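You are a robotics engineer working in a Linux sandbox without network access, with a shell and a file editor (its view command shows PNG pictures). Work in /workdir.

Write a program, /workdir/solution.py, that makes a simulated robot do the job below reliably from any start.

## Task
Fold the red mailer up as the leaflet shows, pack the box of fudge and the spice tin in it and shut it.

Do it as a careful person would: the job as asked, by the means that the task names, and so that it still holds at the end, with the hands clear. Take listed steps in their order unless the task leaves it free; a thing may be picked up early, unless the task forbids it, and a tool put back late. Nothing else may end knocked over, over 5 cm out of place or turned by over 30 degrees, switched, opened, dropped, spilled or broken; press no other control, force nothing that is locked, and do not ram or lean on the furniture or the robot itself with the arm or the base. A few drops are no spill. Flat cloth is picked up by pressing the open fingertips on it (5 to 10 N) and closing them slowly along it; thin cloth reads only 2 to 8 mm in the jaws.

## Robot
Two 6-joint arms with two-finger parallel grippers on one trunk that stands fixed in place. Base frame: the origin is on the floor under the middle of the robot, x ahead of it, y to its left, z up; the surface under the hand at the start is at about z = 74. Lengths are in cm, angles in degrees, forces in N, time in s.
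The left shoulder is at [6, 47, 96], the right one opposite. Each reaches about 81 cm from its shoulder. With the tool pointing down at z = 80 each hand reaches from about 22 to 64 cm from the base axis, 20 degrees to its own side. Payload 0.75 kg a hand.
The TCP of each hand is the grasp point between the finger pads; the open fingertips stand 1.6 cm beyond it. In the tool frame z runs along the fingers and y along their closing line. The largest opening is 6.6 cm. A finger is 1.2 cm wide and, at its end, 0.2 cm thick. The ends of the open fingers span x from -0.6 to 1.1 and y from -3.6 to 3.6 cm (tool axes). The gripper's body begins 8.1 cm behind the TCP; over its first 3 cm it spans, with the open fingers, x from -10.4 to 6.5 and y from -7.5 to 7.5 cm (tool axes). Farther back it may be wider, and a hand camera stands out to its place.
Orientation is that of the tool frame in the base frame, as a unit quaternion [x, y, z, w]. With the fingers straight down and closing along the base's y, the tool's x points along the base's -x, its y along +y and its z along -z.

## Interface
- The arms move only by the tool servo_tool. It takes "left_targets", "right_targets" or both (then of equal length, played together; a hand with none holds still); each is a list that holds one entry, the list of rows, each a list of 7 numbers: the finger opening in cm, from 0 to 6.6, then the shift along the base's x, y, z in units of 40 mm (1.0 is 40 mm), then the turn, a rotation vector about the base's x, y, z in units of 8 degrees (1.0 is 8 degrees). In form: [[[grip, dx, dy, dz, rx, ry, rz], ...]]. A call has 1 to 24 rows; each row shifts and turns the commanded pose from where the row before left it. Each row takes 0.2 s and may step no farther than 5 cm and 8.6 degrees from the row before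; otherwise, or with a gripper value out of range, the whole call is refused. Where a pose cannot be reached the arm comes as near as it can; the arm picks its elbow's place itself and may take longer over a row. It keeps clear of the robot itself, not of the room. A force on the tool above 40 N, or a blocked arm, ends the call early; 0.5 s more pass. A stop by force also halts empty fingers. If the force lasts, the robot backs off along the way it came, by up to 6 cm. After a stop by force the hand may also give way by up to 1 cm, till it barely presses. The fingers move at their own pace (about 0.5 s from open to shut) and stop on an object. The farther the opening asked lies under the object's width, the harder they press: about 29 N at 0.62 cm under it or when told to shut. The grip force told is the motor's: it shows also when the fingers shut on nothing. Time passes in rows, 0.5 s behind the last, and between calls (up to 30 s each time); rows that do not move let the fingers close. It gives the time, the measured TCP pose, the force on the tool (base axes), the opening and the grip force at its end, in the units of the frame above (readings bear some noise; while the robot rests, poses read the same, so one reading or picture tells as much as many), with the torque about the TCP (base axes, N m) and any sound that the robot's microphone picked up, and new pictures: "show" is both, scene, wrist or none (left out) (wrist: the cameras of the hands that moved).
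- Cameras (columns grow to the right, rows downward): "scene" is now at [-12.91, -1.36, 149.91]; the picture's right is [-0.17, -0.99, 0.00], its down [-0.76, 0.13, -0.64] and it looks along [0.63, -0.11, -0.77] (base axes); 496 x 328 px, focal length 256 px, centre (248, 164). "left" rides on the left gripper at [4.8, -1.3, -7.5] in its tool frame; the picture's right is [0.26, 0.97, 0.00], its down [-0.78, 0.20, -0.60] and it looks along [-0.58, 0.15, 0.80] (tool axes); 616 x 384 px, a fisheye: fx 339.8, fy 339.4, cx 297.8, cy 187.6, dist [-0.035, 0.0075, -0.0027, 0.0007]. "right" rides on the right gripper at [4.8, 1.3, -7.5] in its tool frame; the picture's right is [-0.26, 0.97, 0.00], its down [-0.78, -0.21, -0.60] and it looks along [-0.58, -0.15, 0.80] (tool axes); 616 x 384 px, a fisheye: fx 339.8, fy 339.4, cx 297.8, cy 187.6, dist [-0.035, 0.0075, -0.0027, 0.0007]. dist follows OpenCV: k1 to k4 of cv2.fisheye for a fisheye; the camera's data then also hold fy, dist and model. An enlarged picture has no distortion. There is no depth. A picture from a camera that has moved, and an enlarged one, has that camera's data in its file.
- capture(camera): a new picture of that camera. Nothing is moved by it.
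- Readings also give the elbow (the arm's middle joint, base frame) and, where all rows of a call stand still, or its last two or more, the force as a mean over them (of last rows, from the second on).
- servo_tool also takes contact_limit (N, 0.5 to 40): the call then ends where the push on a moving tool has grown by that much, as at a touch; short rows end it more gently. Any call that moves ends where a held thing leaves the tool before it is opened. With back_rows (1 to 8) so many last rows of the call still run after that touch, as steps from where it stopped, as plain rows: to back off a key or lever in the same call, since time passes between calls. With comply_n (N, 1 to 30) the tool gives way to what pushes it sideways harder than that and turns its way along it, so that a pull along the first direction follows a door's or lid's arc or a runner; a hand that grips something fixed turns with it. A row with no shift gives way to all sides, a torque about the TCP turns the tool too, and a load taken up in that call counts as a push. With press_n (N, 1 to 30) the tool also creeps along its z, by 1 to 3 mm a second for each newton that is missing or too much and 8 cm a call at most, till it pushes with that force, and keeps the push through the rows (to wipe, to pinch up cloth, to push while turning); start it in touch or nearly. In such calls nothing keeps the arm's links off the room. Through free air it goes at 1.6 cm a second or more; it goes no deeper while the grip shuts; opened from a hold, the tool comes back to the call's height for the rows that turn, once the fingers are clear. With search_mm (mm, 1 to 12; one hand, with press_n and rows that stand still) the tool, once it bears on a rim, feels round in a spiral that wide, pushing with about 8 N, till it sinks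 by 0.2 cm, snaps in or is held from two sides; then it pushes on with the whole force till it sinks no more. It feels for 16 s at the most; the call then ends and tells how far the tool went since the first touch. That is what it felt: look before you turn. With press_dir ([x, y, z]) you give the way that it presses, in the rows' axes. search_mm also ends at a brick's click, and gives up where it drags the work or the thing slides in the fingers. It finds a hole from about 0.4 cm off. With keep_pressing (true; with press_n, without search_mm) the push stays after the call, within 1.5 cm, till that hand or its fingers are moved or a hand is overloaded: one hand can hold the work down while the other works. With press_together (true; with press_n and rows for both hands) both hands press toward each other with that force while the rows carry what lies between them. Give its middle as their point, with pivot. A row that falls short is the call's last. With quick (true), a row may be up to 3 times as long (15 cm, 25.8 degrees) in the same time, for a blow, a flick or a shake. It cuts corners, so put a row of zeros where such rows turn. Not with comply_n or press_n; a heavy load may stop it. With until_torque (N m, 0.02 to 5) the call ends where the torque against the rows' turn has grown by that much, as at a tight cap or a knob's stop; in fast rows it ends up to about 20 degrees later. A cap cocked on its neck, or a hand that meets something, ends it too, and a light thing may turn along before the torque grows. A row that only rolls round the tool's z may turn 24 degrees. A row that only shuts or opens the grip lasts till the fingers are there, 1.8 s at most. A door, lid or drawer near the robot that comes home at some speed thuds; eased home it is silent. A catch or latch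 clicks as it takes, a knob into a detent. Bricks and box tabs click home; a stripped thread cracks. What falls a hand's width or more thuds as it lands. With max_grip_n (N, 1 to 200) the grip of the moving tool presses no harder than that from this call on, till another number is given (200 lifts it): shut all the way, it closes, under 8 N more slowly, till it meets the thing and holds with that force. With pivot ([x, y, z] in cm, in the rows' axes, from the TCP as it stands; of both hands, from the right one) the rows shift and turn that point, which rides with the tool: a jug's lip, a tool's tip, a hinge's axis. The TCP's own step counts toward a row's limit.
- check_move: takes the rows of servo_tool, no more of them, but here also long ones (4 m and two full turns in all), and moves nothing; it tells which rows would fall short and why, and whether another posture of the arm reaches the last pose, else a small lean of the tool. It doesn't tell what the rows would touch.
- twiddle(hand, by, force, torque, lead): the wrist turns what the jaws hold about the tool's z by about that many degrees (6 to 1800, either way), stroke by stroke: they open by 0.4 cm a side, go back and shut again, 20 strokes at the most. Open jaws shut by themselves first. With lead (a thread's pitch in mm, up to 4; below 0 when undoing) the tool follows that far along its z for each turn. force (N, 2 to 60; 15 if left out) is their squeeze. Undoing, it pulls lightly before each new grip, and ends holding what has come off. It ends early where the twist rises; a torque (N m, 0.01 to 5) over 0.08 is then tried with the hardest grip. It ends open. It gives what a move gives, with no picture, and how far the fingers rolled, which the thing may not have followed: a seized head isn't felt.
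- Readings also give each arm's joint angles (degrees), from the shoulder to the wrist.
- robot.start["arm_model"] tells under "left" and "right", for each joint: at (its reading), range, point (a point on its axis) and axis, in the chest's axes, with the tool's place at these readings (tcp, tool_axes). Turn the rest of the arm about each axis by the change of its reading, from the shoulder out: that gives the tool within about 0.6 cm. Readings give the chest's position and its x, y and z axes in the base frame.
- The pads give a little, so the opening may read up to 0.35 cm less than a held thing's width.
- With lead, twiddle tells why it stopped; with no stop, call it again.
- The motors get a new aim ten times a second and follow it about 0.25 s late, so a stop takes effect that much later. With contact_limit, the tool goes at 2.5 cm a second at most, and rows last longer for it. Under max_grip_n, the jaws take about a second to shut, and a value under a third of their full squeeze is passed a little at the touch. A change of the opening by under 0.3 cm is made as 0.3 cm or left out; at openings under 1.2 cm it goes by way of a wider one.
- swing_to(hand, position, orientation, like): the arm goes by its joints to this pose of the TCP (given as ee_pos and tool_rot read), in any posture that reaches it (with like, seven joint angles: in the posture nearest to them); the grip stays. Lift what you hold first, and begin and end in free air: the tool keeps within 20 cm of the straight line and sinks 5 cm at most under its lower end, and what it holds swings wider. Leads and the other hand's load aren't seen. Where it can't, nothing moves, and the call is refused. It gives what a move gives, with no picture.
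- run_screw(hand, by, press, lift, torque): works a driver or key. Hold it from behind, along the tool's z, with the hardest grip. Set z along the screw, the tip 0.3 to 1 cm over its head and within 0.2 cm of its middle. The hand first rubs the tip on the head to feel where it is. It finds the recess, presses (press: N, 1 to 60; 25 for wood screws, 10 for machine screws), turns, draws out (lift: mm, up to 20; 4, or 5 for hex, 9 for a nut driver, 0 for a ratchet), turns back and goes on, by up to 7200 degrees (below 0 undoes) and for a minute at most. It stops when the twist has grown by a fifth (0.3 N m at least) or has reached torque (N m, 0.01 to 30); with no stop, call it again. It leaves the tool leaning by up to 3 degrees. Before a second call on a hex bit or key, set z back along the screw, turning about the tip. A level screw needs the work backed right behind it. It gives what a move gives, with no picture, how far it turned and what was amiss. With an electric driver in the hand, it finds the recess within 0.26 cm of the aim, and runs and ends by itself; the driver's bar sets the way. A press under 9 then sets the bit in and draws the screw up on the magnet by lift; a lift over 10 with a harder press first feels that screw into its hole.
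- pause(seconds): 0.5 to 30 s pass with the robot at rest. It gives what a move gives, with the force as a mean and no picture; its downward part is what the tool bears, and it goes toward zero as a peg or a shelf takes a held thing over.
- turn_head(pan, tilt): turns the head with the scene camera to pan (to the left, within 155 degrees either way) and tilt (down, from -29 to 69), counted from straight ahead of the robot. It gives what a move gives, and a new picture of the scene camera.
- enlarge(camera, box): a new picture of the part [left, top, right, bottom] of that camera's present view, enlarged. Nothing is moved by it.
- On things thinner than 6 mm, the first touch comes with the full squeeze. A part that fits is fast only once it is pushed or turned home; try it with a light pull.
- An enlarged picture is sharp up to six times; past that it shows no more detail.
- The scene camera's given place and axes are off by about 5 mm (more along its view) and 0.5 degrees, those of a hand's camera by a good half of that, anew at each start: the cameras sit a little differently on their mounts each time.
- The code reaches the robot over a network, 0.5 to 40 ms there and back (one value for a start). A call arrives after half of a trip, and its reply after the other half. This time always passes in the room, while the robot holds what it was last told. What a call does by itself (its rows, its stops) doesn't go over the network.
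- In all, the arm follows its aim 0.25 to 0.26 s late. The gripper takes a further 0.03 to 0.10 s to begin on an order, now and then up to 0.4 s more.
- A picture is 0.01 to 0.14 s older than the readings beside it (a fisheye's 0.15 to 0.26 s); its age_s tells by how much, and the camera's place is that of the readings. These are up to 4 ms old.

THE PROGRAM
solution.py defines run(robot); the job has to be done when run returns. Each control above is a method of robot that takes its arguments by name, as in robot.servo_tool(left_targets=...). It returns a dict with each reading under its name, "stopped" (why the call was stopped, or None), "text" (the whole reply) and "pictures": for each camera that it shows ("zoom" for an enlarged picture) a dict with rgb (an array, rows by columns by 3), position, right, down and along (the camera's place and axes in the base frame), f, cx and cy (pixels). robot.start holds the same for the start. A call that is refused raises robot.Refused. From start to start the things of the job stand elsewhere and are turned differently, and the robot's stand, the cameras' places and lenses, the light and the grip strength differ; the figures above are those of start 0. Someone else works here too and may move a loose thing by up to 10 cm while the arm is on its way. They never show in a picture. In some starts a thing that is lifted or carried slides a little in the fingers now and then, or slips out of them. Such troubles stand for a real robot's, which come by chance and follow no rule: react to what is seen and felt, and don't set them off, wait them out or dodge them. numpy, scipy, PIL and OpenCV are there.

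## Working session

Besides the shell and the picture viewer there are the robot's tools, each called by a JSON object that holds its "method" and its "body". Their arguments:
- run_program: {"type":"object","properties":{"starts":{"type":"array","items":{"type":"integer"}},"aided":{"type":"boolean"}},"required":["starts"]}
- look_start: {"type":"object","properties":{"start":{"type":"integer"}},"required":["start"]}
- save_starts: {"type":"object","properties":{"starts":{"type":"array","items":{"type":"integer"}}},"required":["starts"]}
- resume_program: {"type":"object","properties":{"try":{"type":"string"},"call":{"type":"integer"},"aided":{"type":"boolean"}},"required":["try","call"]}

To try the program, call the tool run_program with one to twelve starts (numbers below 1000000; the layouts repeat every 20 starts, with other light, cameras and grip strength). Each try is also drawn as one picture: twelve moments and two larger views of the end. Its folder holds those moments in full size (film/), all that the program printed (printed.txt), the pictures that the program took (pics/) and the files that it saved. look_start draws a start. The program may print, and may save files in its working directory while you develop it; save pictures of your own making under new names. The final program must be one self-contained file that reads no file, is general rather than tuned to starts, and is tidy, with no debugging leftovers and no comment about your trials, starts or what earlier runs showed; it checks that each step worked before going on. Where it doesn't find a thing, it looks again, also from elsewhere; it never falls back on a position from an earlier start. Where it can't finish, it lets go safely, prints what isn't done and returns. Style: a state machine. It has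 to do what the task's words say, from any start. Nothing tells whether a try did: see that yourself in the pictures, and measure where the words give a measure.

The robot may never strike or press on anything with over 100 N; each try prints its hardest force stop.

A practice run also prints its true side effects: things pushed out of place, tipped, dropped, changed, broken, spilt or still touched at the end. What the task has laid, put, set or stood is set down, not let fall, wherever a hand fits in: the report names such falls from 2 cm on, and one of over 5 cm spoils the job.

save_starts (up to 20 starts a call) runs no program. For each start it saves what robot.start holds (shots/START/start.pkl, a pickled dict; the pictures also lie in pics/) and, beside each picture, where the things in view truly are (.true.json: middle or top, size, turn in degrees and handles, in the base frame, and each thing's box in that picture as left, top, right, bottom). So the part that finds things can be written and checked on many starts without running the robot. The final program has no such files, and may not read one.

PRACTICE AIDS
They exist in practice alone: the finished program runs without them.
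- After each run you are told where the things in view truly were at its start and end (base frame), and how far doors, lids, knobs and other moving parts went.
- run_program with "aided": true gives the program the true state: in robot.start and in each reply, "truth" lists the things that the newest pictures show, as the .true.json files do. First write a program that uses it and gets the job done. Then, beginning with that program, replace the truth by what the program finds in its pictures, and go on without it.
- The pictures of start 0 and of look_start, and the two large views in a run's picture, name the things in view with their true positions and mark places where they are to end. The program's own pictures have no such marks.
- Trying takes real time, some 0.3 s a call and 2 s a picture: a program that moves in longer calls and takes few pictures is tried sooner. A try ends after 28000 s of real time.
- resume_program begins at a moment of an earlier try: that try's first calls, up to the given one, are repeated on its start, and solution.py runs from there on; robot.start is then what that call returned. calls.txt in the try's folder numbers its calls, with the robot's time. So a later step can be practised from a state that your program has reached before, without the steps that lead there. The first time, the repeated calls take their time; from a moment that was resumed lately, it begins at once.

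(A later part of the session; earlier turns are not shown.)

```bash
cd /workdir; cat src/l_job.py src/j_pack.py
```

```text
# --------------------------------------------------------------------------
# The job as a state machine
# --------------------------------------------------------------------------
ATTEMPTS = 4
STANDING = {"lid": 4, "back": 1.5}


class Job(Folding, Packing, Closing):
    """Each state starts and ends with the hands free, checks its own result and names the next state."""

    def survey(self):
        """find the mailer and the goods"""
        for pan in (3, 28, -22):
            blank = find_mailer(self.eyes.turn_head(pan, 54), Mailer(35, 10, -90), 180)
            if blank:
                break
        else:
            raise Trouble("did not find the mailer")
        self.mailer = self.eyes.calibrate(blank, ASIDE)
        view = self.eyes.scene()
        self.room, self.items = Room(view, self.mailer), {}
        self.search([FUDGE, TIN])
        self.room = Room(view, self.mailer, self.items.values())
        self.plan = Plan(self.rig, self.room)
        return self.clear_table

    def find_goods(self):
        missing = [goods for goods in PACKED if goods not in self.items]
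        if missing:
            self.withdraw(*HANDS)
            self.search(missing)

    def clear_table(self):
        """set the goods aside"""
        self.find_goods()
        keep_out = Distances(self.plan.swept(self.mailer))
        for _ in range(9):
            in_the_way = [item for item in self.items.values() if keep_out(item_points(item)).min() < 1.0]
            if not in_the_way:
                self.withdraw(*HANDS)
                self.look(slack=1.5)
                return self.front_wall
            self.shift(min(in_the_way, key=lambda item: from_shoulder("left", item.p)), keep_out)
        raise Trouble("could not make room for the mailer")

    def front_wall(self):
        """fold the front wall up"""
        self.bring("front wall")
        self.pin(FRONT_PINS[0])
        self.pry("right", FRONT_EDGE)
        self.let_go("left")
        self.look(slack=1.2, loose={"front": 8})
        self.pin(FRONT_PINS[1])
        self.crease("right", FRONT_WALL, FRONT_CREASE, 30)
        self.expect({"front ear L": -12.0, "front ear R": -12.0})
        self.let_go("left")
        self.withdraw("left")
        self.look(slack=1.2, loose={"front": 12, "front ear L": 5, "front ear R": 5})
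        if self.mailer.angles["front"] < 60:
            raise Trouble("the front wall did not stay up")
        self.expect({"front": FRONT_REST})
        return self.front_ears

    def front_ears(self):
        """fold the front ears in"""
        if not self.rig["right"].can_reach(front_pinch(self.mailer, "R")):
            self.bring("left front ear")
        self.pinch_front_wall("R")
        self.carry(["right"], "left front ear")
        self.look(slack=1.2)
        self.fold_front_ear("L")
        self.look(loose={"front ear L": 10})
        self.pinch_front_wall("L")
        self.release_front_wall("R")
        self.carry(["left"], "right front ear")
        self.look(slack=1.2)
        self.fold_front_ear("R")
        self.carry(["left"], "back ears")
        self.release_front_wall("L")
        self.withdraw(*HANDS)
        self.look(slack=1.2, loose={"front ear L": 5, "front ear R": 10})
        if min(self.mailer.angles["front ear " + side] for side in SIDES) < 75:
            raise Trouble("a front ear did not stay in")
        return self.back_ears

    def back_ears(self):
        """fold the back ears in"""
        for side, hand in reversed(HAND_OF.items()):
            fold = BACK_EARS[side]
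            if self.mailer.angles[fold.name] < 75:
                self.bring("back ears")
                self.pin(EAR_PINS[side])
                self.pry(hand, fold)
                self.crease(hand, fold, EAR_CREASE, 3)
                self.let_go(OTHER[hand])
                self.withdraw(*HANDS)
                self.look(slack=1.2, loose={fold.name: 10})
                if self.mailer.angles[fold.name] < 75:
                    raise Trouble("a back ear did not stay in")
        return self.left_side

    def left_side(self):
        """fold the back wall and the left wall"""
        if self.mailer.angles["back"] < 25:
            self.bring("back ears")
            self.pinch_back_ears(FIRST_PINCHES)
            self.turn_back_wall(HANDS, BACK_HALFWAY, 8, BACK_HALFWAY + 1)
            self.carry(HANDS, "left side")
            self.let_go("left", 2.4)
            self.look(slack=1.2, loose={"back": 4})
        else:
            self.bring("left side")
        self.pinch_back_ears({"L": SECOND_PINCH})
        self.let_go("right", 2.4)
        self.come_down({"right": astride(self.mailer, "R", CARD, 3.0, 0.4)}, above=0.5)
        self.push_down("right", 4)
        self.hold_down("right", 18)
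        self.note("astride")
        self.turn_back_wall(["left"], 89, 1.3, 64)
        self.clamp_ears()
        self.let_go("left", 2.4, 88.0)
        self.expect({"back ear L": 93.0})
        heard = self.rig.clicks
        self.raise_side("L")
        self.roll_side("L")
        self.seat_wall("L", heard)
        self.let_go("right", 2.4)
        self.let_go("left", 2.4)
        self.withdraw(*HANDS)
        self.look(slack=1.5, loose=STANDING)
        return self.right_side

    def right_side(self):
        """fold the right wall"""
        self.bring("right side")
        self.come_down({"left": wall_pinch(self.mailer, "L", 0.8, 2.6)}, above=0.3, height=84.0)
        self.rig.line("left", wall_pinch(self.mailer, "L", 0.8, 1.5), step=0.3)
        self.clamp("left")
        self.check_pinch("left", "the left wall", 3)
        heard = self.rig.clicks
        self.raise_side("R")
        self.roll_side("R")
        self.let_go("left", 2.4)
        self.seat_wall("R", heard)
        self.let_go("right", 2.4)
        self.withdraw(*HANDS)
        self.look(slack=1.5, loose=STANDING)
        return self.pack_goods

    def in_box(self, item):
        return (np.abs((item.p - self.mailer.at(0, 0)) @ self.mailer.axes)[:2] < [7.0, 4.0]).all()

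    def pack_goods(self):
        """pack the fudge and the tin"""
        self.find_goods()
        for _ in range(12):
            waiting = [self.items[goods] for goods in PACKED if not self.in_box(self.items[goods])]
            if not waiting:
                return self.shut_lid
            ready = [hand for hand in HANDS if self.plan.suits("pack " + hand, self.mailer)]
            grasp = self.plan_grasp(waiting[0], ready, (PITCH, 20.0)) or self.plan_grasp(waiting[0], HANDS, (PITCH, 20.0))
            if grasp is None:
                self.shift(waiting[0], Distances(grown(footprint(self.mailer.corners()), 6.0)))
                continue
            if grasp.hand not in ready:
                inside = {goods: self.mailer.axes.T @ (item.p - self.mailer.at(0, 0)) for goods, item in self.items.items() if self.in_box(item)}
                self.bring("pack " + grasp.hand)
                self.items.update({goods: Item(goods, self.mailer.at(*spot), self.items[goods].R) for goods, spot in inside.items()})
                continue
            goods = grasp.item.goods
            self.pack(grasp)
            self.withdraw(grasp.hand)
            self.look(slack=1.2, loose=STANDING)
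            self.check_packed(goods)
            self.items[goods] = packed(self.mailer, goods)
        raise Trouble("could not pack the goods")

    def shut_lid(self):
        """fold the wings and the flap in and shut the lid"""
        self.bring("lid")
        self.expect({"back": 90.0, "lid": 0.0})
        self.hold_lid("L")
        self.look()
        self.fold_wing("R")
        self.leave_lid("L", (-1.8, 2.0, 4.0), (8.0, 2.0, 4.0))
        self.look()
        self.fold_wing("L")
        self.leave_lid("L", *LEAVING)
        self.look()
        self.fold_flap()
        self.leave_lid("R", *LEAVING)
        self.look()
        self.hold_wall_top()
        self.lower_lid()
        self.let_go("right")
        self.withdraw("right")
        return self.press_home

    def press_home(self):
        """press the lid home"""
        self.look(slack=1.2)
        self.press_lid()
        self.withdraw(*HANDS)
        self.look(slack=1.2)
        self.see_lid()
        if self.mailer.angles["lid"] < 84:
            raise Trouble("the lid did not stay down")
        return None

    def let_everything_go(self):
        """Set down what is carried, open the fingers and take the hands away."""
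        if self.carrier and self.rig[self.carrier].width > 3.0:
            self.push_down(self.carrier, 3, rows=24)
            self.set_down(self.carrier)
        self.carrier = None
        for hand in HANDS:
            self.let_go(hand, min(OPEN, self.rig[hand].width + 1.6), 86.0)
        if self.room:
            self.withdraw(*HANDS)

    def recover(self):
        """After a trouble: free the hands and see how things lie now."""
        try:
            self.let_everything_go()
            if self.room:
                self.look(slack=2.0, loose={name: 8 for name, angle in self.mailer.angles.items() if 0 < angle and abs(angle - 90) > 1.5})
        except Trouble as trouble:
            print(f"Trouble while letting go: {trouble}.")

    def run(self):
        state, failures = self.survey, 0
        while state:
            try:
                state, failures = state(), 0
            except Trouble as trouble:
                print(f"Trouble at '{state.__doc__}': {trouble}.")
                failures += 1
                self.recover()
                if failures == ATTEMPTS:
                    print(f"Not done: {state.__doc__}, and all that follows.")
                    return
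        print("The mailer is folded, packed and shut.")


def run(robot):
    Job(Rig(robot)).run()


# --------------------------------------------------------------------------
# Picking the goods up and setting them down
# --------------------------------------------------------------------------
Grasp = namedtuple("Grasp", "hand item pitch")


def item_points(item):
    outline = np.array([a + (b - a) * f for a, b, _ in outline_edges(item.goods.outline)
                        for f in np.arange(0, 1, 1 / np.ceil(np.linalg.norm(b - a)))])
    return item.p + np.concatenate([np.c_[outline, np.full(len(outline), z * item.goods.height)] for z in (-0.5, 0.5)]) @ item.R.T


def holding(held, goal, unpitch=0.0):
    """The hand's pose that brings a held item to a goal."""
    R = goal.R @ rot_y(unpitch) @ held.R.T
    return goal.p - R @ held.p, R, SHUT


def from_shoulder(hand, point):
    return np.linalg.norm((point - SHOULDER[hand])[..., :2], axis=-1)


class Packing(Moves):
    """Moves on the fudge and the tin."""

    def __init__(self, rig):
        super().__init__(rig)
        self.items, self.carrier = {}, None

    def others(self, item):
        return [other for goods, other in self.items.items() if goods is not item.goods]

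    def sight(self, goods, near, radius):
        """Look for one of the goods round a point with the scene camera."""
        camera = self.eyes.zoom(np.array([*near[:2], TABLE]), radius + 6)
        item = find_item(camera, goods, disc(near, radius))
        return item and (fit_item(camera, item, [0.8, 0.8, 0, 0, 0, 8]) or item)

    def search(self, wanted):
        """Search the table for some goods with the scene camera, the hands aside, and then with the hands' cameras."""
        raised = {hand: moved(pose, [2.0, 20.0 * MIRROR[hand], 8.0]) for hand, pose in ASIDE.items()}
        for poses, cameras in ((ASIDE, ["scene"]), (raised, ["scene", *HANDS])):
            self.rig.travel(poses)
            for name in cameras:
                camera = self.eyes.zoom(np.array([38.0, 0.0, TABLE]), 42) if name == "scene" else self.eyes.hand(name)
                for goods in wanted:
                    item = find_item(camera, goods, self.room.top)
                    item = item and (self.sight(goods, item.p, 5.0) or (item if name in HANDS else None))
                    print("   search", name, goods.name, item and (f1(item.p), f1(item.yaw)))  # dev
                    if item:
                        self.items[goods] = item
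                wanted = [goods for goods in wanted if goods not in self.items]
                if not wanted:
                    return
        raise Trouble("did not find the " + " or the ".join(goods.name for goods in wanted))

    def sight_from(self, hand, item, radius):
        """Look for an item with a hand's camera, which also tells the hand's height; the item's turn changes as little as it can."""
        camera = self.eyes.hand(hand)
        seen = fit_item(camera, find_item(camera, item.goods, disc(item.p, radius)) or item, [0.8, 0.8, 0.6, 0, 0, 8])
        if seen is None:
            raise Trouble(f"the {item.goods.name} is not where it was")
        self.rig[hand].base[2] += item.p[2] - seen.p[2]
        print("   height corrected by", f1(item.p[2] - seen.p[2], 2))  # dev
        return Item.lying(item.goods, *seen.p[:2], item.yaw + (wrap(seen.yaw - item.yaw, 180) if item.goods is FUDGE else 0))

    def finger_room(self, hand, item, pitch):
        """How far a hand that takes an item keeps from everything else; below 0 where it cannot reach."""
        pose = grasp_at(item, pitch)
        if not self.rig[hand].can_reach([pose, moved(pose, 4 * UP), moved(pose, 9 * UP)], 4):
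            return -1.0
        return min([self.mailer.clearance([pose, moved(pose, 5 * UP)]) - 1.0, self.room.gap(hand_cloud(pose)) - 0.5]
                   + [distance_to_hand(item_points(other), pose) for other in self.others(item)])

    def plan_grasp(self, item, hands=HANDS, pitches=(PITCH, 20.0, 27.0, 33.0, 38.0)):
        """The best way to take an item, which is turned to suit it, or None."""
        options = []
        for hand in hands:
            for turn in range(0, 360, 180 if item.goods is FUDGE else 15):
                turned = item.changed(np.array([0, 0, 0, 0, 0, turn]))
                for pitch in pitches:
                    room = self.finger_room(hand, turned, pitch)
                    if room > 0.3:
                        ease = joint_margin(self.rig[hand].joints(*grasp_at(turned, pitch)[:2]))
                        options.append((min(room, 2.0) + min(ease, 30) / 20 - pitch / 7, Grasp(hand, turned, pitch)))
                        break
        return max(options, key=lambda option: option[0])[1] if options else None

    def lies_safely(self, item, keep_out=None):
        """Whether an item would lie well on the table, clear of the other one and of some map cells."""
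        points = item_points(item)
        return (self.room.past_edge(points).max() < -2.0 and self.room.gap(points) > 2.5 and (keep_out is None or keep_out(points).min() > 3.0)
                and all(np.linalg.norm(points[:, None] - item_points(other), axis=-1).min() > 3.5 for other in self.others(item)))

    def find_spot(self, grasp, taker, pitches, keep_out=None):
        """The nearest place to set a grasped item down from which the hand `taker` can take it again, or None."""
        hand, item, pitch = grasp
        spots = np.stack(np.meshgrid(MAP_X[::4], MAP_Y[::4], [TABLE]), -1).reshape(-1, 3)
        spots = spots[(self.room.past_edge(spots) < -4.5) & (from_shoulder(hand, spots) < 60) & (from_shoulder(taker, spots) < 59)]
        for spot in sorted(spots, key=lambda spot: np.linalg.norm(spot - item.p)):
            away = np.degrees(np.arctan2(*(spot - SHOULDER[hand])[1::-1]))
            for turn in (0, 30, -30, 60, -60):
                placed = Item.lying(item.goods, *spot[:2], away + turn)
                if self.lies_safely(placed, keep_out) and self.finger_room(hand, placed, pitch) > 1.5 and self.plan_grasp(placed, [taker], pitches):
                    return placed
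        return None

    def holds(self, hand, goods):
        return abs(self.rig[hand].width - goods.width + 0.1) < 0.5

    def pick(self, grasp):
        """Take an item off the table; returns it in the tool's axes. Its place is forgotten until it is set down."""
        hand, item, pitch = grasp
        rig, arm = self.rig, self.rig[hand]
        del self.items[item.goods]
        self.withdraw(OTHER[hand])
        self.come_down({hand: grasp_at(item, pitch)}, above=5.5)
        for radius in (6.0, 1.5, 1.5):
            item = self.sight_from(hand, item, radius)
            off = grasp_at(item, pitch)[0] - arm.pose[0]
            print("   seen", f1(item.p, 2), f1(item.yaw), "off", f1(off, 2))  # dev
            if radius < 2 and abs(off @ item.R[:, 1]) < 0.25:
                break
            rig.line(hand, moved(grasp_at(item, pitch), 2.6 * UP), free=True, settle=1)
        rig.line(hand, moved(grasp_at(item, pitch), 0.5 * UP), step=0.5, free=True)
        self.push_down(hand, 3)
        self.note("on table")
        if arm.tips[2] > TABLE + 1.3:
            raise Trouble(f"a finger came down on the {item.goods.name}")
        for force in (6, 9):
            if arm.tips[2] > TABLE + 0.45:
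                self.push_down(hand, force)
                self.note("pushed on")
        rig.line(hand, moved(arm.pose, 0.25 * UP), free=True)
        rig.follow({hand: [moved(arm.target, 0, SHUT)]}, settle=8, max_grip_n=item.goods.squeeze)
        self.note("gripped")
        if not self.holds(hand, item.goods):
            raise Trouble(f"the fingers missed the {item.goods.name}")
        p, R, _ = arm.pose
        held = Item(item.goods, [(item.p - p) @ R[:, 0], 0.0, PAD[2]], R.T @ item.R)
        self.carrier = hand
        rig.line(hand, moved(arm.target, 1.5 * UP), moved(arm.target, 3.2 * UP), free=True, carrying=True)
        return held

    def in_hand(self, hand, held):
        """The held item's place in the tool's axes as the hand's camera shows it."""
        camera = in_axes(self.eyes.hand(hand), *self.rig[hand].pose[:2])
        if not self.holds(hand, held.goods):
            raise Trouble(f"the {held.goods.name} slipped out of the fingers")
        seen = fit_item(camera, held, [0.7, 0.1, 0.3, 1.0, 7.0, 1.5])
        print("   in hand", f1(held.p, 2), "->", seen and (f1(seen.p, 2), f1(to_rotvec(held.R.T @ seen.R))))  # dev
        return seen or held

    def set_down(self, hand, *way):
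        """Lower a held item along some poses and then till it rests, and let go."""
        rig, arm = self.rig, self.rig[hand]
        if way:
            rig.line(hand, *way, step=0.6, carrying=True)
        self.push_down(hand, 3)
        self.note("set down")
        self.carrier = None
        self.open_fingers(hand, min(OPEN, arm.width + 0.8))

    def transfer(self, grasp, spot):
        """Take an item, carry it low over the table and set it down at a spot."""
        hand = grasp.hand
        held = self.pick(grasp)
        pose = holding(held, spot)
        self.rig.follow({hand: self.route(hand, moved(pose, 3.4 * UP))}, free=True, carrying=True)
        if not self.holds(hand, spot.goods):
            raise Trouble(f"the {spot.goods.name} slipped out of the fingers")
        self.set_down(hand, moved(pose, 0.6 * UP))
        self.items[spot.goods] = spot
        self.let_go(hand, OPEN)
        self.note("transferred")

    def draw_near(self, item):
        """Hook two fingertips behind an item that lies too far off to take, and draw it within reach."""
        hand = min(HANDS, key=lambda hand: from_shoulder(hand, item.p))
        back, margin = toward_shoulder(hand, item.p), min(-self.room.past_edge(item.p), 6.0) - 0.5
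        for length in (4.0, 6.0, 8.0, 10.0, 12.0, 15.0):
            for turn in (0, 15, -15, 30, -30, 45, -45):
                way = rot_z(turn) @ back
                end = Item(item.goods, item.p + length * way, item.R)
                R = hand_frame(38 * back, np.cross(UP, way), back)
                behind = tips_at(item.p - 0.15 * UP - (((item.p - item.corners) @ way).max() + 2.0) * way, R, 3.0)
                if (from_shoulder(hand, end.p) < (58.0 if item.goods is FUDGE else 63.0) and -self.room.past_edge(end.p) > margin
                        and self.rig[hand].can_reach([behind, moved(behind, 8 * UP)]) and self.room.gap(hand_cloud(behind)) > 0.3
                        and all(np.linalg.norm(other.p - end.p) > 10.0 for other in self.others(item))):
                    del self.items[item.goods]
                    self.withdraw(OTHER[hand])
                    self.come_down({hand: behind}, above=0.3, height=82.0)
                    self.rig.line(hand, moved(behind, (length + 1.2) * way), moved(behind, length * way), step=0.5)
                    self.note("drawn")
                    self.withdraw(hand)
                    self.search([item.goods])
                    return
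        raise Trouble(f"the {item.goods.name} is out of reach")

    def shift(self, item, keep_out):
        """One step toward having an item clear of some map cells and easy to take: straight there, or by way of the other hand."""
        grasps = sorted(filter(None, (self.plan_grasp(item, [hand]) for hand in HANDS)), key=lambda grasp: grasp.pitch)
        options = [(grasp, grasp.hand, [PITCH], keep_out) for grasp in grasps] + [(grasp, OTHER[grasp.hand], [PITCH, 20.0], None) for grasp in grasps]
        for grasp, *wish in options:
            spot = self.find_spot(grasp, *wish)
            if spot:
                print("   shift", item.goods.name, grasp.hand, grasp.pitch, f1(item.p), "to", f1(spot.p), f1(spot.yaw), "for", wish[0])  # dev
                return self.transfer(grasp, spot)
        return self.draw_near(item)

    def pack(self, grasp):
        """Take an item, carry it over the side wall and set it down in the box."""
        hand, goods = grasp.hand, grasp.item.goods
        rig, arm, (U, V, _) = self.rig, self.rig[hand], self.mailer.axes.T
        held = self.in_hand(hand, self.pick(grasp))
        unpitch = next((a for a in (0, 5, 10, 15, 20, 25) for pose in [holding(held, packed(self.mailer, goods), a)]
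                        if arm.can_reach([pose, moved(pose, 7 * UP)]) and pose[1][:, 2] @ V < sind(19)), 0)

        def over(back, height):
            return moved(holding(held, packed(self.mailer, goods, back), unpitch), height * UP)

        beside = moved(over(2.0, 7.3), (17 * MIRROR[hand] - PACKED[goods][0]) * U)
        rig.follow({hand: self.route(hand, beside)}, free=True, carrying=True)
        rig.line(hand, over(2.0, 7.3), step=2.0, free=True, carrying=True)
        self.look(hand, loose={"lid": 4, "back": 1.5})
        held = self.in_hand(hand, held)
        self.set_down(hand, over(0.0, 7.3), over(0.0, 0.3), moved(over(0.0, 0.2), -0.6 * U * (goods is TIN)))
        inward = np.sign(PACKED[goods][2]) * U
        rig.line(hand, moved(arm.pose, 3.0 * UP + 0.45 * inward), moved(arm.pose, 8.5 * UP + 1.2 * inward - V), free=True)
        self.note("packed")

    def check_packed(self, goods):
        """See that something pale lies on an item's half of the red floor."""
        m, side = self.mailer, np.sign(PACKED[goods][0])
        camera = self.eyes.zoom(m.at(0, 0, 3), 12)
        rgb = sample(camera["image"], project(camera, [[m.at(side * u, v, 2.2) for u in np.arange(0.8, 7, 0.4)] for v in np.arange(-1.5, 4.5, 0.4)]))
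        print("   pale", f1(np.mean(rgb[..., 1] > 0.52 * rgb[..., 0]), 2))  # dev
        if np.mean(rgb[..., 1] > 0.52 * rgb[..., 0]) < 0.2:
            raise Trouble(f"the {goods.name} is not seen in the box")
```

```bash
cd /workdir; cat src/h_moves.py src/b_arms.py
```

```text
# --------------------------------------------------------------------------
# Getting the hands to the mailer, holding it and moving it about
# --------------------------------------------------------------------------
ASIDE = {hand: (np.array([27.0, -50.0 * s, 97.0]), tool_frame(-UP, [0, 1, 0]), OPEN) for hand, s in MIRROR.items()}


class Moves:
    """What both hands do at every stage."""

    def __init__(self, rig):
        self.rig, self.eyes = rig, Eyes(rig)
        self.mailer = self.room = self.plan = None

    def expect(self, angles):
        self.mailer = self.mailer.changed(angles=angles)

    def look(self, *hands, slack=0.8, loose=()):
        """Bring the mailer's place and its loose creases up to date; with little slack it must not have moved far."""
        before = self.mailer
        self.mailer = self.eyes.follow_mailer(before, hands, slack, dict(loose))
        if slack < 1.0 and apart(before, self.mailer) > 4.0:
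            raise Trouble("the mailer is not where it was")

    def rest_pose(self, hand):
        s = -MIRROR[hand]
        return np.array([31.0, 5.0 + 27.0 * s, 95.0]), hand_frame([0, 0, 0], [1, 0, 0], [0, -s, 0]), self.rig[hand].grip

    def rise(self, *hands, height=84.0, **options):
        """Up until the fingertips are at a height: straight, or slanting as little as the other hand and the arms' reach allow."""
        low = [self.rig[hand] for hand in hands if self.rig[hand].tips[2] < height - 0.5]
        for ahead, aside in ((0, 0), (0, 0.15), (0.2, 0.15), (0, 0.4), (0.4, 0.4), (0, 0.8)) if low else ():
            ways = {arm.hand: through([arm.pose, moved(arm.pose, (height - arm.tips[2]) * np.array([ahead, -aside * MIRROR[arm.hand], 1.0]))], 2.5) for arm in low}
            if not self.rig.hindrance(ways):
                self.rig.follow(ways, free=True, **options)
                return
        if low:
            raise Trouble("found no way up for the hands")

    def leeway(self, pose, other):
        """How far a hand keeps from the other hand, the robot's platform, the mailer and the things on the table."""
        return min(hands_gap(pose, other), platform_gap(pose), self.mailer.clearance([pose]), self.room.gap(hand_cloud(pose)))

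    def route(self, hand, goal, other=None):
        """A way through free air, straight by the joints or round by some roomy poses."""
        arm, other = self.rig[hand], other or self.rig[OTHER[hand]].pose
        start, s = arm.target, MIRROR[hand]
        need = min(1.5, self.leeway(start, other) - 0.3, self.leeway(goal, other) - 0.3)
        floor = min((p + R @ TIP)[2] for p, R, _ in (start, goal)) - 1.0
        shifts = np.array([(0, 0, 0), (0, 0, 4), (0, 0, 8), (-1, -7 * s, 3), (-2, -14 * s, 6), (-7, 0, 4), (-14, 0, 6), (-4, 7 * s, 4)], float)
        poses = [moved(end, shift) for end in (start, goal) for shift in shifts] + [self.rest_pose(hand)]
        last, rest = len(shifts), len(poses) - 1

        @lru_cache(maxsize=None)
        def leg(a, b):
            if a == b:
                return []
            if b == last or arm.can_reach([poses[b]]):
                way = arm.joint_way(poses[b], poses[a])
                if all(self.leeway(pose, other) > need and (pose[0] + pose[1] @ TIP)[2] > floor for pose in way):
                    return way
            return None

        chains = [(0, a, *middle, last + b, last) for a in range(last) for b in range(last) for middle in ((), (rest,))]
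        for chain in sorted(chains, key=lambda chain: sum(np.linalg.norm(poses[a][0] - poses[b][0]) + 2 * (a != b) for a, b in zip(chain, chain[1:]))):
            if all(leg(a, b) is not None for a, b in zip(chain, chain[1:])):
                return [pose for a, b in zip(chain, chain[1:]) for pose in leg(a, b)]
        raise Trouble(f"found no free way for the {hand} hand")

    def travel(self, goals):
        """Move hands through free air, together where their ways keep apart."""
        if len(goals) == 2:
            try:
                ways = {hand: self.route(hand, goals[hand], goals[OTHER[hand]]) for hand in HANDS}
            except Trouble:
                ways = None
            if ways and min(hands_gap(*[way[min(k, len(way) - 1)] for way in ways.values()]) for k in range(max(map(len, ways.values())))) > 2:
                self.rig.follow(ways, free=True)
                return
        for hand in sorted(goals, key=lambda hand: -hands_gap(goals[hand], self.rig[OTHER[hand]].pose)):
            self.rig.follow({hand: self.route(hand, goals[hand])}, free=True)

    def withdraw(self, *hands):
        self.rise(*hands)
        goals = {hand: self.rest_pose(hand) for hand in hands}
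        self.travel({hand: goal for hand, goal in goals.items() if steps_between(self.rig[hand].pose, goal, 2.0, 8.0) > 1})

    def come_down(self, poses, above=0.7, height=83.0):
        """Bring hands from above to a little over some poses."""
        self.travel({hand: moved(pose, UP * max(above + 1, height - (pose[0] + pose[1] @ TIP)[2])) for hand, pose in poses.items()})
        for gap, step in ((above + 1, 2.5), (above, 0.6)):
            self.rig.follow({hand: through([self.rig[hand].target, moved(pose, UP * gap)], step) for hand, pose in poses.items()}, free=True)

    def push_down(self, hand, force, **options):
        """Push straight down; the soft arm needs a command that slants toward its shoulder for that."""
        return self.rig.press(hand, force, unit(-UP + 0.3 * toward_shoulder(hand, self.rig[hand].tips)), **options)

    def hold_down(self, hand, force):
        """From a light touch, build up a push that lasts."""
        for _ in range(3):
            if not (self.push_down(hand, force / 2, rows=4) or self.push_down(hand, force, keep_pressing=True)):
                return
        raise Trouble(f"the {hand} hand could not hold the mailer down")

    def touch(self, hand):
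        """Lower the fingertips onto flat card, and correct the hand's own height by that."""
        arm = self.rig[hand]
        for _ in range(3):
            self.push_down(hand, 4)
            R = arm.pose[1]
            error = TABLE + CARD - (arm.tips[2] - 0.5 * abs(R[2, 0]) - (arm.width / 2 + 0.1) * abs(R[2, 1]))
            print("   touch", hand, f1(error, 2))  # dev
            if error > -0.9:
                arm.base[2] += min(error, 0.8)
                return
        raise Trouble(f"something is in the way of the {hand} fingertips")

    def open_fingers(self, hand, opening):
        """Open the fingers, and only then lift the limit on their squeeze."""
        pose = moved(self.rig[hand].target, 0, opening)
        self.rig.follow({hand: [pose]}, settle=2)
        self.rig.follow({hand: [pose]}, max_grip_n=200)

    def let_go(self, hand, opening=None, height=84.0):
        """Take the load off a hand, open it and lift it clear."""
        arm = self.rig[hand]
        if arm.force[2] > 12:
            self.push_down(hand, 3)
        if opening is not None:
            self.open_fingers(hand, opening)
        self.rise(hand, height=height)

    def pin(self, pin):
        """Hold the base down with shut fingertips."""
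        self.come_down({pin.hand: pinning(self.mailer, pin)}, above=0.5)
        self.touch(pin.hand)
        self.hold_down(pin.hand, 21)
        self.note("pinned")

    def clamp(self, hand):
        """Pinch what stands between the fingers, with their tips pressed on the base."""
        self.push_down(hand, 4)
        self.rig[hand].grip = SHUT
        self.push_down(hand, 5, rows=8, max_grip_n=200)
        self.hold_down(hand, 18)
        self.note("clamped")

    def check_pinch(self, hand, what, layers):
        if not layers * CARD - 0.2 < self.rig[hand].width < layers * CARD + 0.45:
            raise Trouble(f"the {hand} hand missed {what}")

    def carry(self, hands, stage):
        """Slide the mailer to a stage's place with the hands that pinch it."""
        m, goal = self.mailer, self.plan.places[stage]
        if apart(m, goal) < 0.6:
            return
        holds = [(hand, self.rig[hand].target) for hand in hands]
        places = self.plan.way(m, goal, holds)
        ways = {hand: [carried(pose, m, place) for place in places[1:]] for hand, pose in holds}
        for free in set(HANDS) - set(hands):
            if min(hands_gap(pose, self.rig[free].pose) for pose in ways[OTHER[free]]) < 1.5:
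                self.withdraw(free)
        self.rig.follow(ways, settle=2)
        self.mailer = places[-1]
        self.note("carried")

    def slide_ways(self, places):
        """A way for a fingertip of each hand on flat card, along as many of some places as the hands can follow."""
        m, options = places[0], {hand: [] for hand in HANDS}
        spots = [("base", 0, 0), ("lid", 0, 17), ("flap", 0, 25)] + [(f"{name} {side}", s * u, v) for side, s in SIDES.items()
                                                                     for name, u, v in (("outer", 12, 0), ("inner", 19, 0), ("wing", 10.5, 17.5))]
        panels = m.panel_poses()
        for name, *spot in spots + [("base", -5.5, 0.5), ("base", 5.5, 0.5)]:
            points = [place.at(*spot, CARD) for place in places]
            for hand in HANDS if panels[name][0][2, 2] > 0.998 else ():
                for lean, turn in ((0, 0), (15, 0), (30, 0), (42, 0), (0, 45), (15, 45), (30, 45)):
                    poses = [tips_at(point, hand_frame(lean * back, np.cross(UP, camera), camera))
                             for point in points for back in [toward_shoulder(hand, point)] for camera in [rot_z(-MIRROR[hand] * turn) @ back]]
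                    count = next((k for k, (point, pose) in enumerate(zip(points, poses)) if self.room.past_edge(point) > -1.0
                                  or self.room.gap(hand_cloud(pose)) < 1.5 or not self.rig[hand].can_reach([pose, moved(pose, 9 * UP)], 5)), len(poses))
                    if count > 2 and m.clearance([poses[0], poses[0]]) > 1.0:
                        options[hand].append((40.0 * count / len(poses) - 0.1 * lean - 0.02 * turn, spot, poses[:count]))
        pairs = sorted(((min(a[0], b[0]) + 0.6 * min(np.hypot(*np.subtract(a[1], b[1])), 32), a[2], b[2])
                        for a in options["left"] for b in options["right"]), key=lambda pair: -pair[0])
        for _, left, right in pairs:
            both = list(zip(left, right))
            if all(a[0][1] > b[0][1] and hands_gap(a, b) > 2.5 for a, b in both[::4] + both[-1:]):
                return {"left": left[:len(both)], "right": right[:len(both)]}
        raise Trouble("found no way to slide the blank")

    def slide(self, goal):
        """Slide the blank toward a place with a fingertip of each hand on it."""
        rig, ways = self.rig, self.slide_ways(self.plan.way(self.mailer, goal))
        self.come_down({hand: ways[hand][0] for hand in HANDS}, above=1.5)
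        self.look()
        rig.follow({hand: through([rig[hand].target, moved(ways[hand][0], 0.5 * UP)], 0.6) for hand in HANDS}, free=True)
        for hand in HANDS:
            self.touch(hand)
            self.push_down(hand, 9)
        before = np.array([rig[hand].tips for hand in HANDS])
        ways = {hand: [moved(pose, UP * (rig[hand].tips[2] - TABLE - CARD)) for pose in ways[hand][1:]] for hand in HANDS}
        for _ in range(4):
            rig.follow(ways, settle=1, press_n=9, press_dir=[0.0, 0.0, -1.0])
            self.note("sliding")
            if max(np.linalg.norm((ways[hand][-1][0] - rig[hand].pose[0])[:2]) for hand in HANDS) < 0.3:
                break
            ways = {hand: through([rig[hand].pose, ways[hand][-1]], 0.5) for hand in HANDS}
        after = np.array([rig[hand].tips for hand in HANDS])
        turn = wrap(np.degrees(np.angle(complex(*(after[0] - after[1])[:2]) / complex(*(before[0] - before[1])[:2]))))
        centre = after.mean(0) + rot_z(turn) @ (self.mailer.at(0, 0) - before.mean(0))
        self.mailer = Mailer(centre[0], centre[1], self.mailer.yaw + turn, self.mailer.angles)
        self.withdraw(*HANDS)

    def move_box(self, stage):
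        """Take the box by a finished side wall and slide it to a stage's place."""
        m = self.mailer
        for side, hand in HAND_OF.items():
            pose = wall_pinch(m, side, 4.0, 3.0)
            ends = [pose, carried(pose, m, self.plan.places[stage])]
            if m.angles["inner " + side] > 80 and self.rig[hand].can_reach(ends + [moved(end, 6 * UP) for end in ends]):
                self.come_down({hand: pose}, above=0.0, height=84.0)
                self.rig.follow({hand: [moved(pose, 0, SHUT)]}, settle=4, max_grip_n=200)
                self.check_pinch(hand, "the side wall", 3)
                self.carry([hand], stage)
                self.let_go(hand, 3.0)
                self.withdraw(hand)
                return
        raise Trouble("cannot reach the box to move it")

    def bring(self, stage):
        """See to it that the mailer lies where a stage can be done."""
        for _ in range(6):
            if self.plan.suits(stage, self.mailer):
                return
            self.withdraw(*HANDS)
            if self.mailer.angles["inner L"] > 80:
                self.move_box(stage)
            else:
                self.slide(self.plan.places[stage])
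            self.look(slack=1.5)
        raise Trouble("could not bring the mailer into reach")

# --------------------------------------------------------------------------
# Moving the soft arms precisely
# --------------------------------------------------------------------------
STICTION = np.array([0.15, 0.96, 0.40, 0.22, 0.27, 0.21])
CREEP = np.array([0.1, 0.04, 0.14, 0.25, 0.4, 0.5])
ROW_SHIFT, ROW_TURN = 4.9, 8.4
BODY_MARGIN = 1.0


def sag(hand, q):
    """How far gravity draws each joint from its aim."""
    _, R, axes, points = arm_chain(hand, q)
    lever = np.cross(-UP, axes)
    upper, fore, tool = lever @ (points[2] - points[1]) / 30, lever @ (points[3] - points[2]) / 30, lever @ R[:, 2]
    return np.array([0, 0.67 * upper[1] + 0.98 * fore[1], 0.35 * fore[2], 0.43 * tool[3], 0.47 * tool[4], 0])


class Arm:
    """One arm: what it was told, where it is, and what its readings are off by."""

    def __init__(self, hand, reading):
        self.hand = hand
        self.zero, self.base, self.tool, self.mount = np.zeros(6), np.zeros(3), np.zeros(3), np.zeros(6)
        self.lag = np.zeros(6)
        self.sent = (np.array(reading[hand + "_ee_pos"]), Rotation.from_quat(reading[hand + "_tool_rot"]).as_matrix())
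        self.time = reading["t"]
        self.read(reading)
        self.grip = min(OPEN, self.width)
        self.goal = self.q.copy()
        self.learn()

    def read(self, reading):
        self.read_pose = (np.array(reading[self.hand + "_ee_pos"]),
                          Rotation.from_quat(reading[self.hand + "_tool_rot"]).as_matrix())
        q = inverse(self.hand, *self.read_pose)
        self.q = np.delete(reading[self.hand + "_joint angles"], 2) if q is None else q
        self.force = np.array(reading[self.hand + "_wrist_force"])
        self.width = reading[self.hand + "_grip_width"]

    def place(self, q):
        """Where the tool truly is when the joints read q."""
        p, R = forward(self.hand, q + self.zero)
        return p + self.base + R @ self.tool, R

    def joints(self, p, R):
        """What the joints read when the tool truly is at a pose, or None."""
        q = inverse(self.hand, p - self.base - R @ self.tool, R)
        return None if q is None else q - self.zero

    def camera(self, picture, q):
        """A picture of this hand's camera, with the camera's true place."""
        local, (p, R) = shifted(in_axes(picture, *forward(self.hand, q)), self.mount), self.place(q)
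        return in_axes(local, -R.T @ p, R.T)

    @property
    def pose(self):
        return *self.place(self.q), self.grip

    @property
    def tips(self):
        p, R, _ = self.pose
        return p + R @ TIP

    @property
    def target(self):
        """Where the tool was last meant to go."""
        return *self.place(self.goal), self.grip

    def learn(self):
        """With the hand in free air: note the offset between commands and the motors' aim."""
        p, R = forward(self.hand, self.q - self.lag - sag(self.hand, self.q))
        self.offset = (p - self.sent[0], self.sent[1].T @ R)

    def halt(self, grip):
        """After a stop, the motors aim at where the arm stands."""
        self.goal, self.grip = self.q.copy(), grip
        self.lag = np.clip(-sag(self.hand, self.q), -STICTION, STICTION)
        self.learn()

    def rest(self, until):
        """Standing joints creep toward their aim."""
        eased = self.lag * np.exp(-CREEP * max(0.0, until - self.time))
        self.goal = self.goal + eased - self.lag
        self.lag, self.time = eased, until

    def solve(self, p, R):
        q = self.joints(p, R)
        if joint_margin(q) < -2:
            raise Trouble(f"the {self.hand} hand cannot reach {np.round(p, 1)}")
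        return q

    def can_reach(self, poses, margin=2.0):
        """Whether the joints and the robot's own body let the hand get to all these poses."""
        for p, R, opening in poses:
            q = self.joints(p, R)
            if joint_margin(q) < margin or platform_gap((*forward(self.hand, q), opening)) < BODY_MARGIN:
                return False
        return True

    def joint_way(self, pose, start=None, step=4.0, turn=7.0):
        """Poses on the way there by the joints."""
        a, b = self.goal if start is None else self.solve(*start[:2]), self.solve(*pose[:2])
        probe = [self.place(a + (b - a) * k / 8) for k in range(9)]
        n = 8 * max(max(np.linalg.norm(y[0] - x[0]) / step, np.linalg.norm(to_rotvec(y[1] @ x[1].T)) / turn)
                    for x, y in zip(probe, probe[1:]))
        n = max(1, int(np.ceil(max(n, np.abs(b - a).max() / 12))))
        return [(*self.place(a + (b - a) * k / n), pose[2]) for k in range(1, n + 1)]

    def aims(self, poses):
        """Commanded poses that lead the joints by their friction; the first only takes up the slack."""
        joints = [self.solve(*pose[:2]) for pose in poses]
        out = []
        for k, q in enumerate(joints):
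            step = q - self.goal
            self.lag = np.where(np.abs(step) > 0.02, -np.sign(step) * STICTION, self.lag)
            for aim in ([self.goal, q] if k == 0 else [q]):
                p, R = forward(self.hand, aim - self.lag - sag(self.hand, aim))
                out.append((p - self.offset[0], R @ self.offset[1].T))
            self.goal = q
        return out


class Rig:
    """Both arms and the cameras."""

    def __init__(self, robot):
        self.robot = robot
        self.reply, self.time = robot.start, robot.start["t"]
        self.arms = {hand: Arm(hand, robot.start) for hand in HANDS}
        self.clicks, self.pushes = 0, {}

    def __getitem__(self, hand):
        return self.arms[hand]

    def call(self, tool, **arguments):
        self.reply = getattr(self.robot, tool)(**arguments)
        self.pushes = {hand: push for hand, push in self.pushes.items() if hand + "_targets" not in arguments}
        self.clicks += sum(line.count("click") for line in self.reply["text"].split("\n") if line.startswith("heard"))
        if "left_ee_pos" in self.reply:
            self.time = self.reply["t"]
            for arm in self.arms.values():
                arm.read(self.reply)
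        return self.reply

    def hindrance(self, ways):
        """Why the hands cannot follow some ways, or None."""
        for hand, way in ways.items():
            if min(joint_margin(self[hand].joints(*pose[:2])) for pose in way) < -2:
                return f"a way is out of the {hand} hand's reach"
        limit = min(0.2, hands_gap(self["left"].pose, self["right"].pose) - 0.2)
        for k in range(max(map(len, ways.values()))):
            if hands_gap(*[ways[hand][min(k, len(ways[hand]) - 1)] if hand in ways else self[hand].pose for hand in HANDS]) < limit:
                return "the hands would meet"
        return None

    def follow(self, ways, free=False, settle=0, carrying=False, **options):
        """Lead the hands through lists of true poses (p, R, opening), one pose a row.

        free says that the hands end in free air. Returns why the motion was stopped, or None.
        """
        count = max(map(len, ways.values()))
        ways = {hand: list(way) + [way[-1]] * (count - len(way) + settle) for hand, way in ways.items()}
        if self.hindrance(ways):
            raise Trouble(self.hindrance(ways))
        aims, grips, rows, steps = {}, {}, {hand: [] for hand in ways}, []
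        for hand, way in ways.items():
            self[hand].rest(self.time)
            aims[hand], grips[hand] = self[hand].aims(way), [self[hand].grip] + [pose[2] for pose in way]
        for k in range(count + settle + 1):
            parts = max(steps_between(self[h].sent, aims[h][k], ROW_SHIFT, ROW_TURN) for h in ways)
            steps += [k] * parts
            for hand in ways:
                arm, (p, R) = self[hand], aims[hand][k]
                row = [grips[hand][k], *((p - arm.sent[0]) / 4 / parts), *(to_rotvec(R @ arm.sent[1].T) / 8 / parts)]
                rows[hand] += [[float(x) for x in row]] * parts
                arm.sent, arm.grip = (p, R), grips[hand][k]
        size, show = int(np.ceil(len(steps) / np.ceil(len(steps) / 24))), options.pop("show", None)
        for first in range(0, len(steps), size):
            batch = {hand + "_targets": [rows[hand][first:first + size]] for hand in ways}
            if show and first + size >= len(steps):
                batch["show"] = show
            reply = self.call("servo_tool", **batch, **options)
            stopped = reply["stopped"] or ("a move fell short" if "out of reach" in reply["text"] else None)
            if stopped:
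                row = re.search(r"row (\d+)", stopped)
                done = steps[min(first + (int(row[1]) - 1 if row else 0), len(steps) - 1)]
                for hand in ways:
                    self[hand].halt(grips[hand][done])
                if "held thing" in stopped and not carrying:
                    done = min(max(1, done - 1), count + settle - 1)
                    return self.follow({hand: way[done:] for hand, way in ways.items()}, free, **options) if done else None
                if "contact_limit" not in options:
                    raise Trouble(stopped)
                break
        for hand in ways:
            arm = self[hand]
            arm.time = self.time
            if free or options.get("press_n"):
                arm.goal = arm.q.copy()
                arm.learn()
        return self.reply["stopped"]

    def line(self, hand, *poses, step=1.0, turn=6.0, **options):
        """Straight lines from pose to pose."""
        return self.follow({hand: through([self[hand].target, *poses], step, turn)}, **options)

    def insist(self, hand, pose, lead):
        """Lead a loaded hand farther until it truly is at a pose; returns by how much its command then leads."""
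        for _ in range(3):
            lag = pose[0] - self[hand].pose[0]
            if np.linalg.norm(lag) < 0.15 or np.linalg.norm(lead) > 1.2:
                break
            lead = lead + 0.8 * lag
            self.follow({hand: [moved(pose, lead)]}, settle=1)
        return lead

    def travel(self, goals, **options):
        """Through free air by the joints."""
        return self.follow({hand: self[hand].joint_way(pose) for hand, pose in goals.items()}, free=True, **options)

    def press(self, hand, force, direction=-UP, rows=6, **options):
        """Creep along a direction until the hand pushes with this force."""
        arm = self[hand]
        self.call("servo_tool", **{hand + "_targets": [[[float(arm.grip)] + [0.0] * 6] * rows]},
                  press_n=force, press_dir=[float(x) for x in direction], **options)
        arm.goal, arm.time = arm.q.copy(), self.time
        arm.learn()
        if options.get("keep_pressing"):
            self.pushes[hand] = force, direction
        return self.reply["stopped"]

    def renew_pushes(self):
        """An overload of one hand also ends the other hand's lasting push."""
        for hand, (force, direction) in self.pushes.items():
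            self.press(hand, 0.6 * force, direction)
            self.press(hand, force, direction, keep_pressing=True)

    def nudge(self, hand, shift):
        """Move a hand's command by a small step, whatever holds the hand back; says whether that went without an overload."""
        arm = self[hand]
        rows = [[float(x) for x in (arm.grip, *(shift / 8), 0, 0, 0)]] * 2
        stopped = self.call("servo_tool", **{hand + "_targets": [rows]})["stopped"]
        arm.sent, arm.goal, arm.time = (arm.sent[0] + shift, arm.sent[1]), arm.q.copy(), self.time
        if stopped:
            arm.halt(arm.grip)
            self.renew_pushes()
        return not stopped
```

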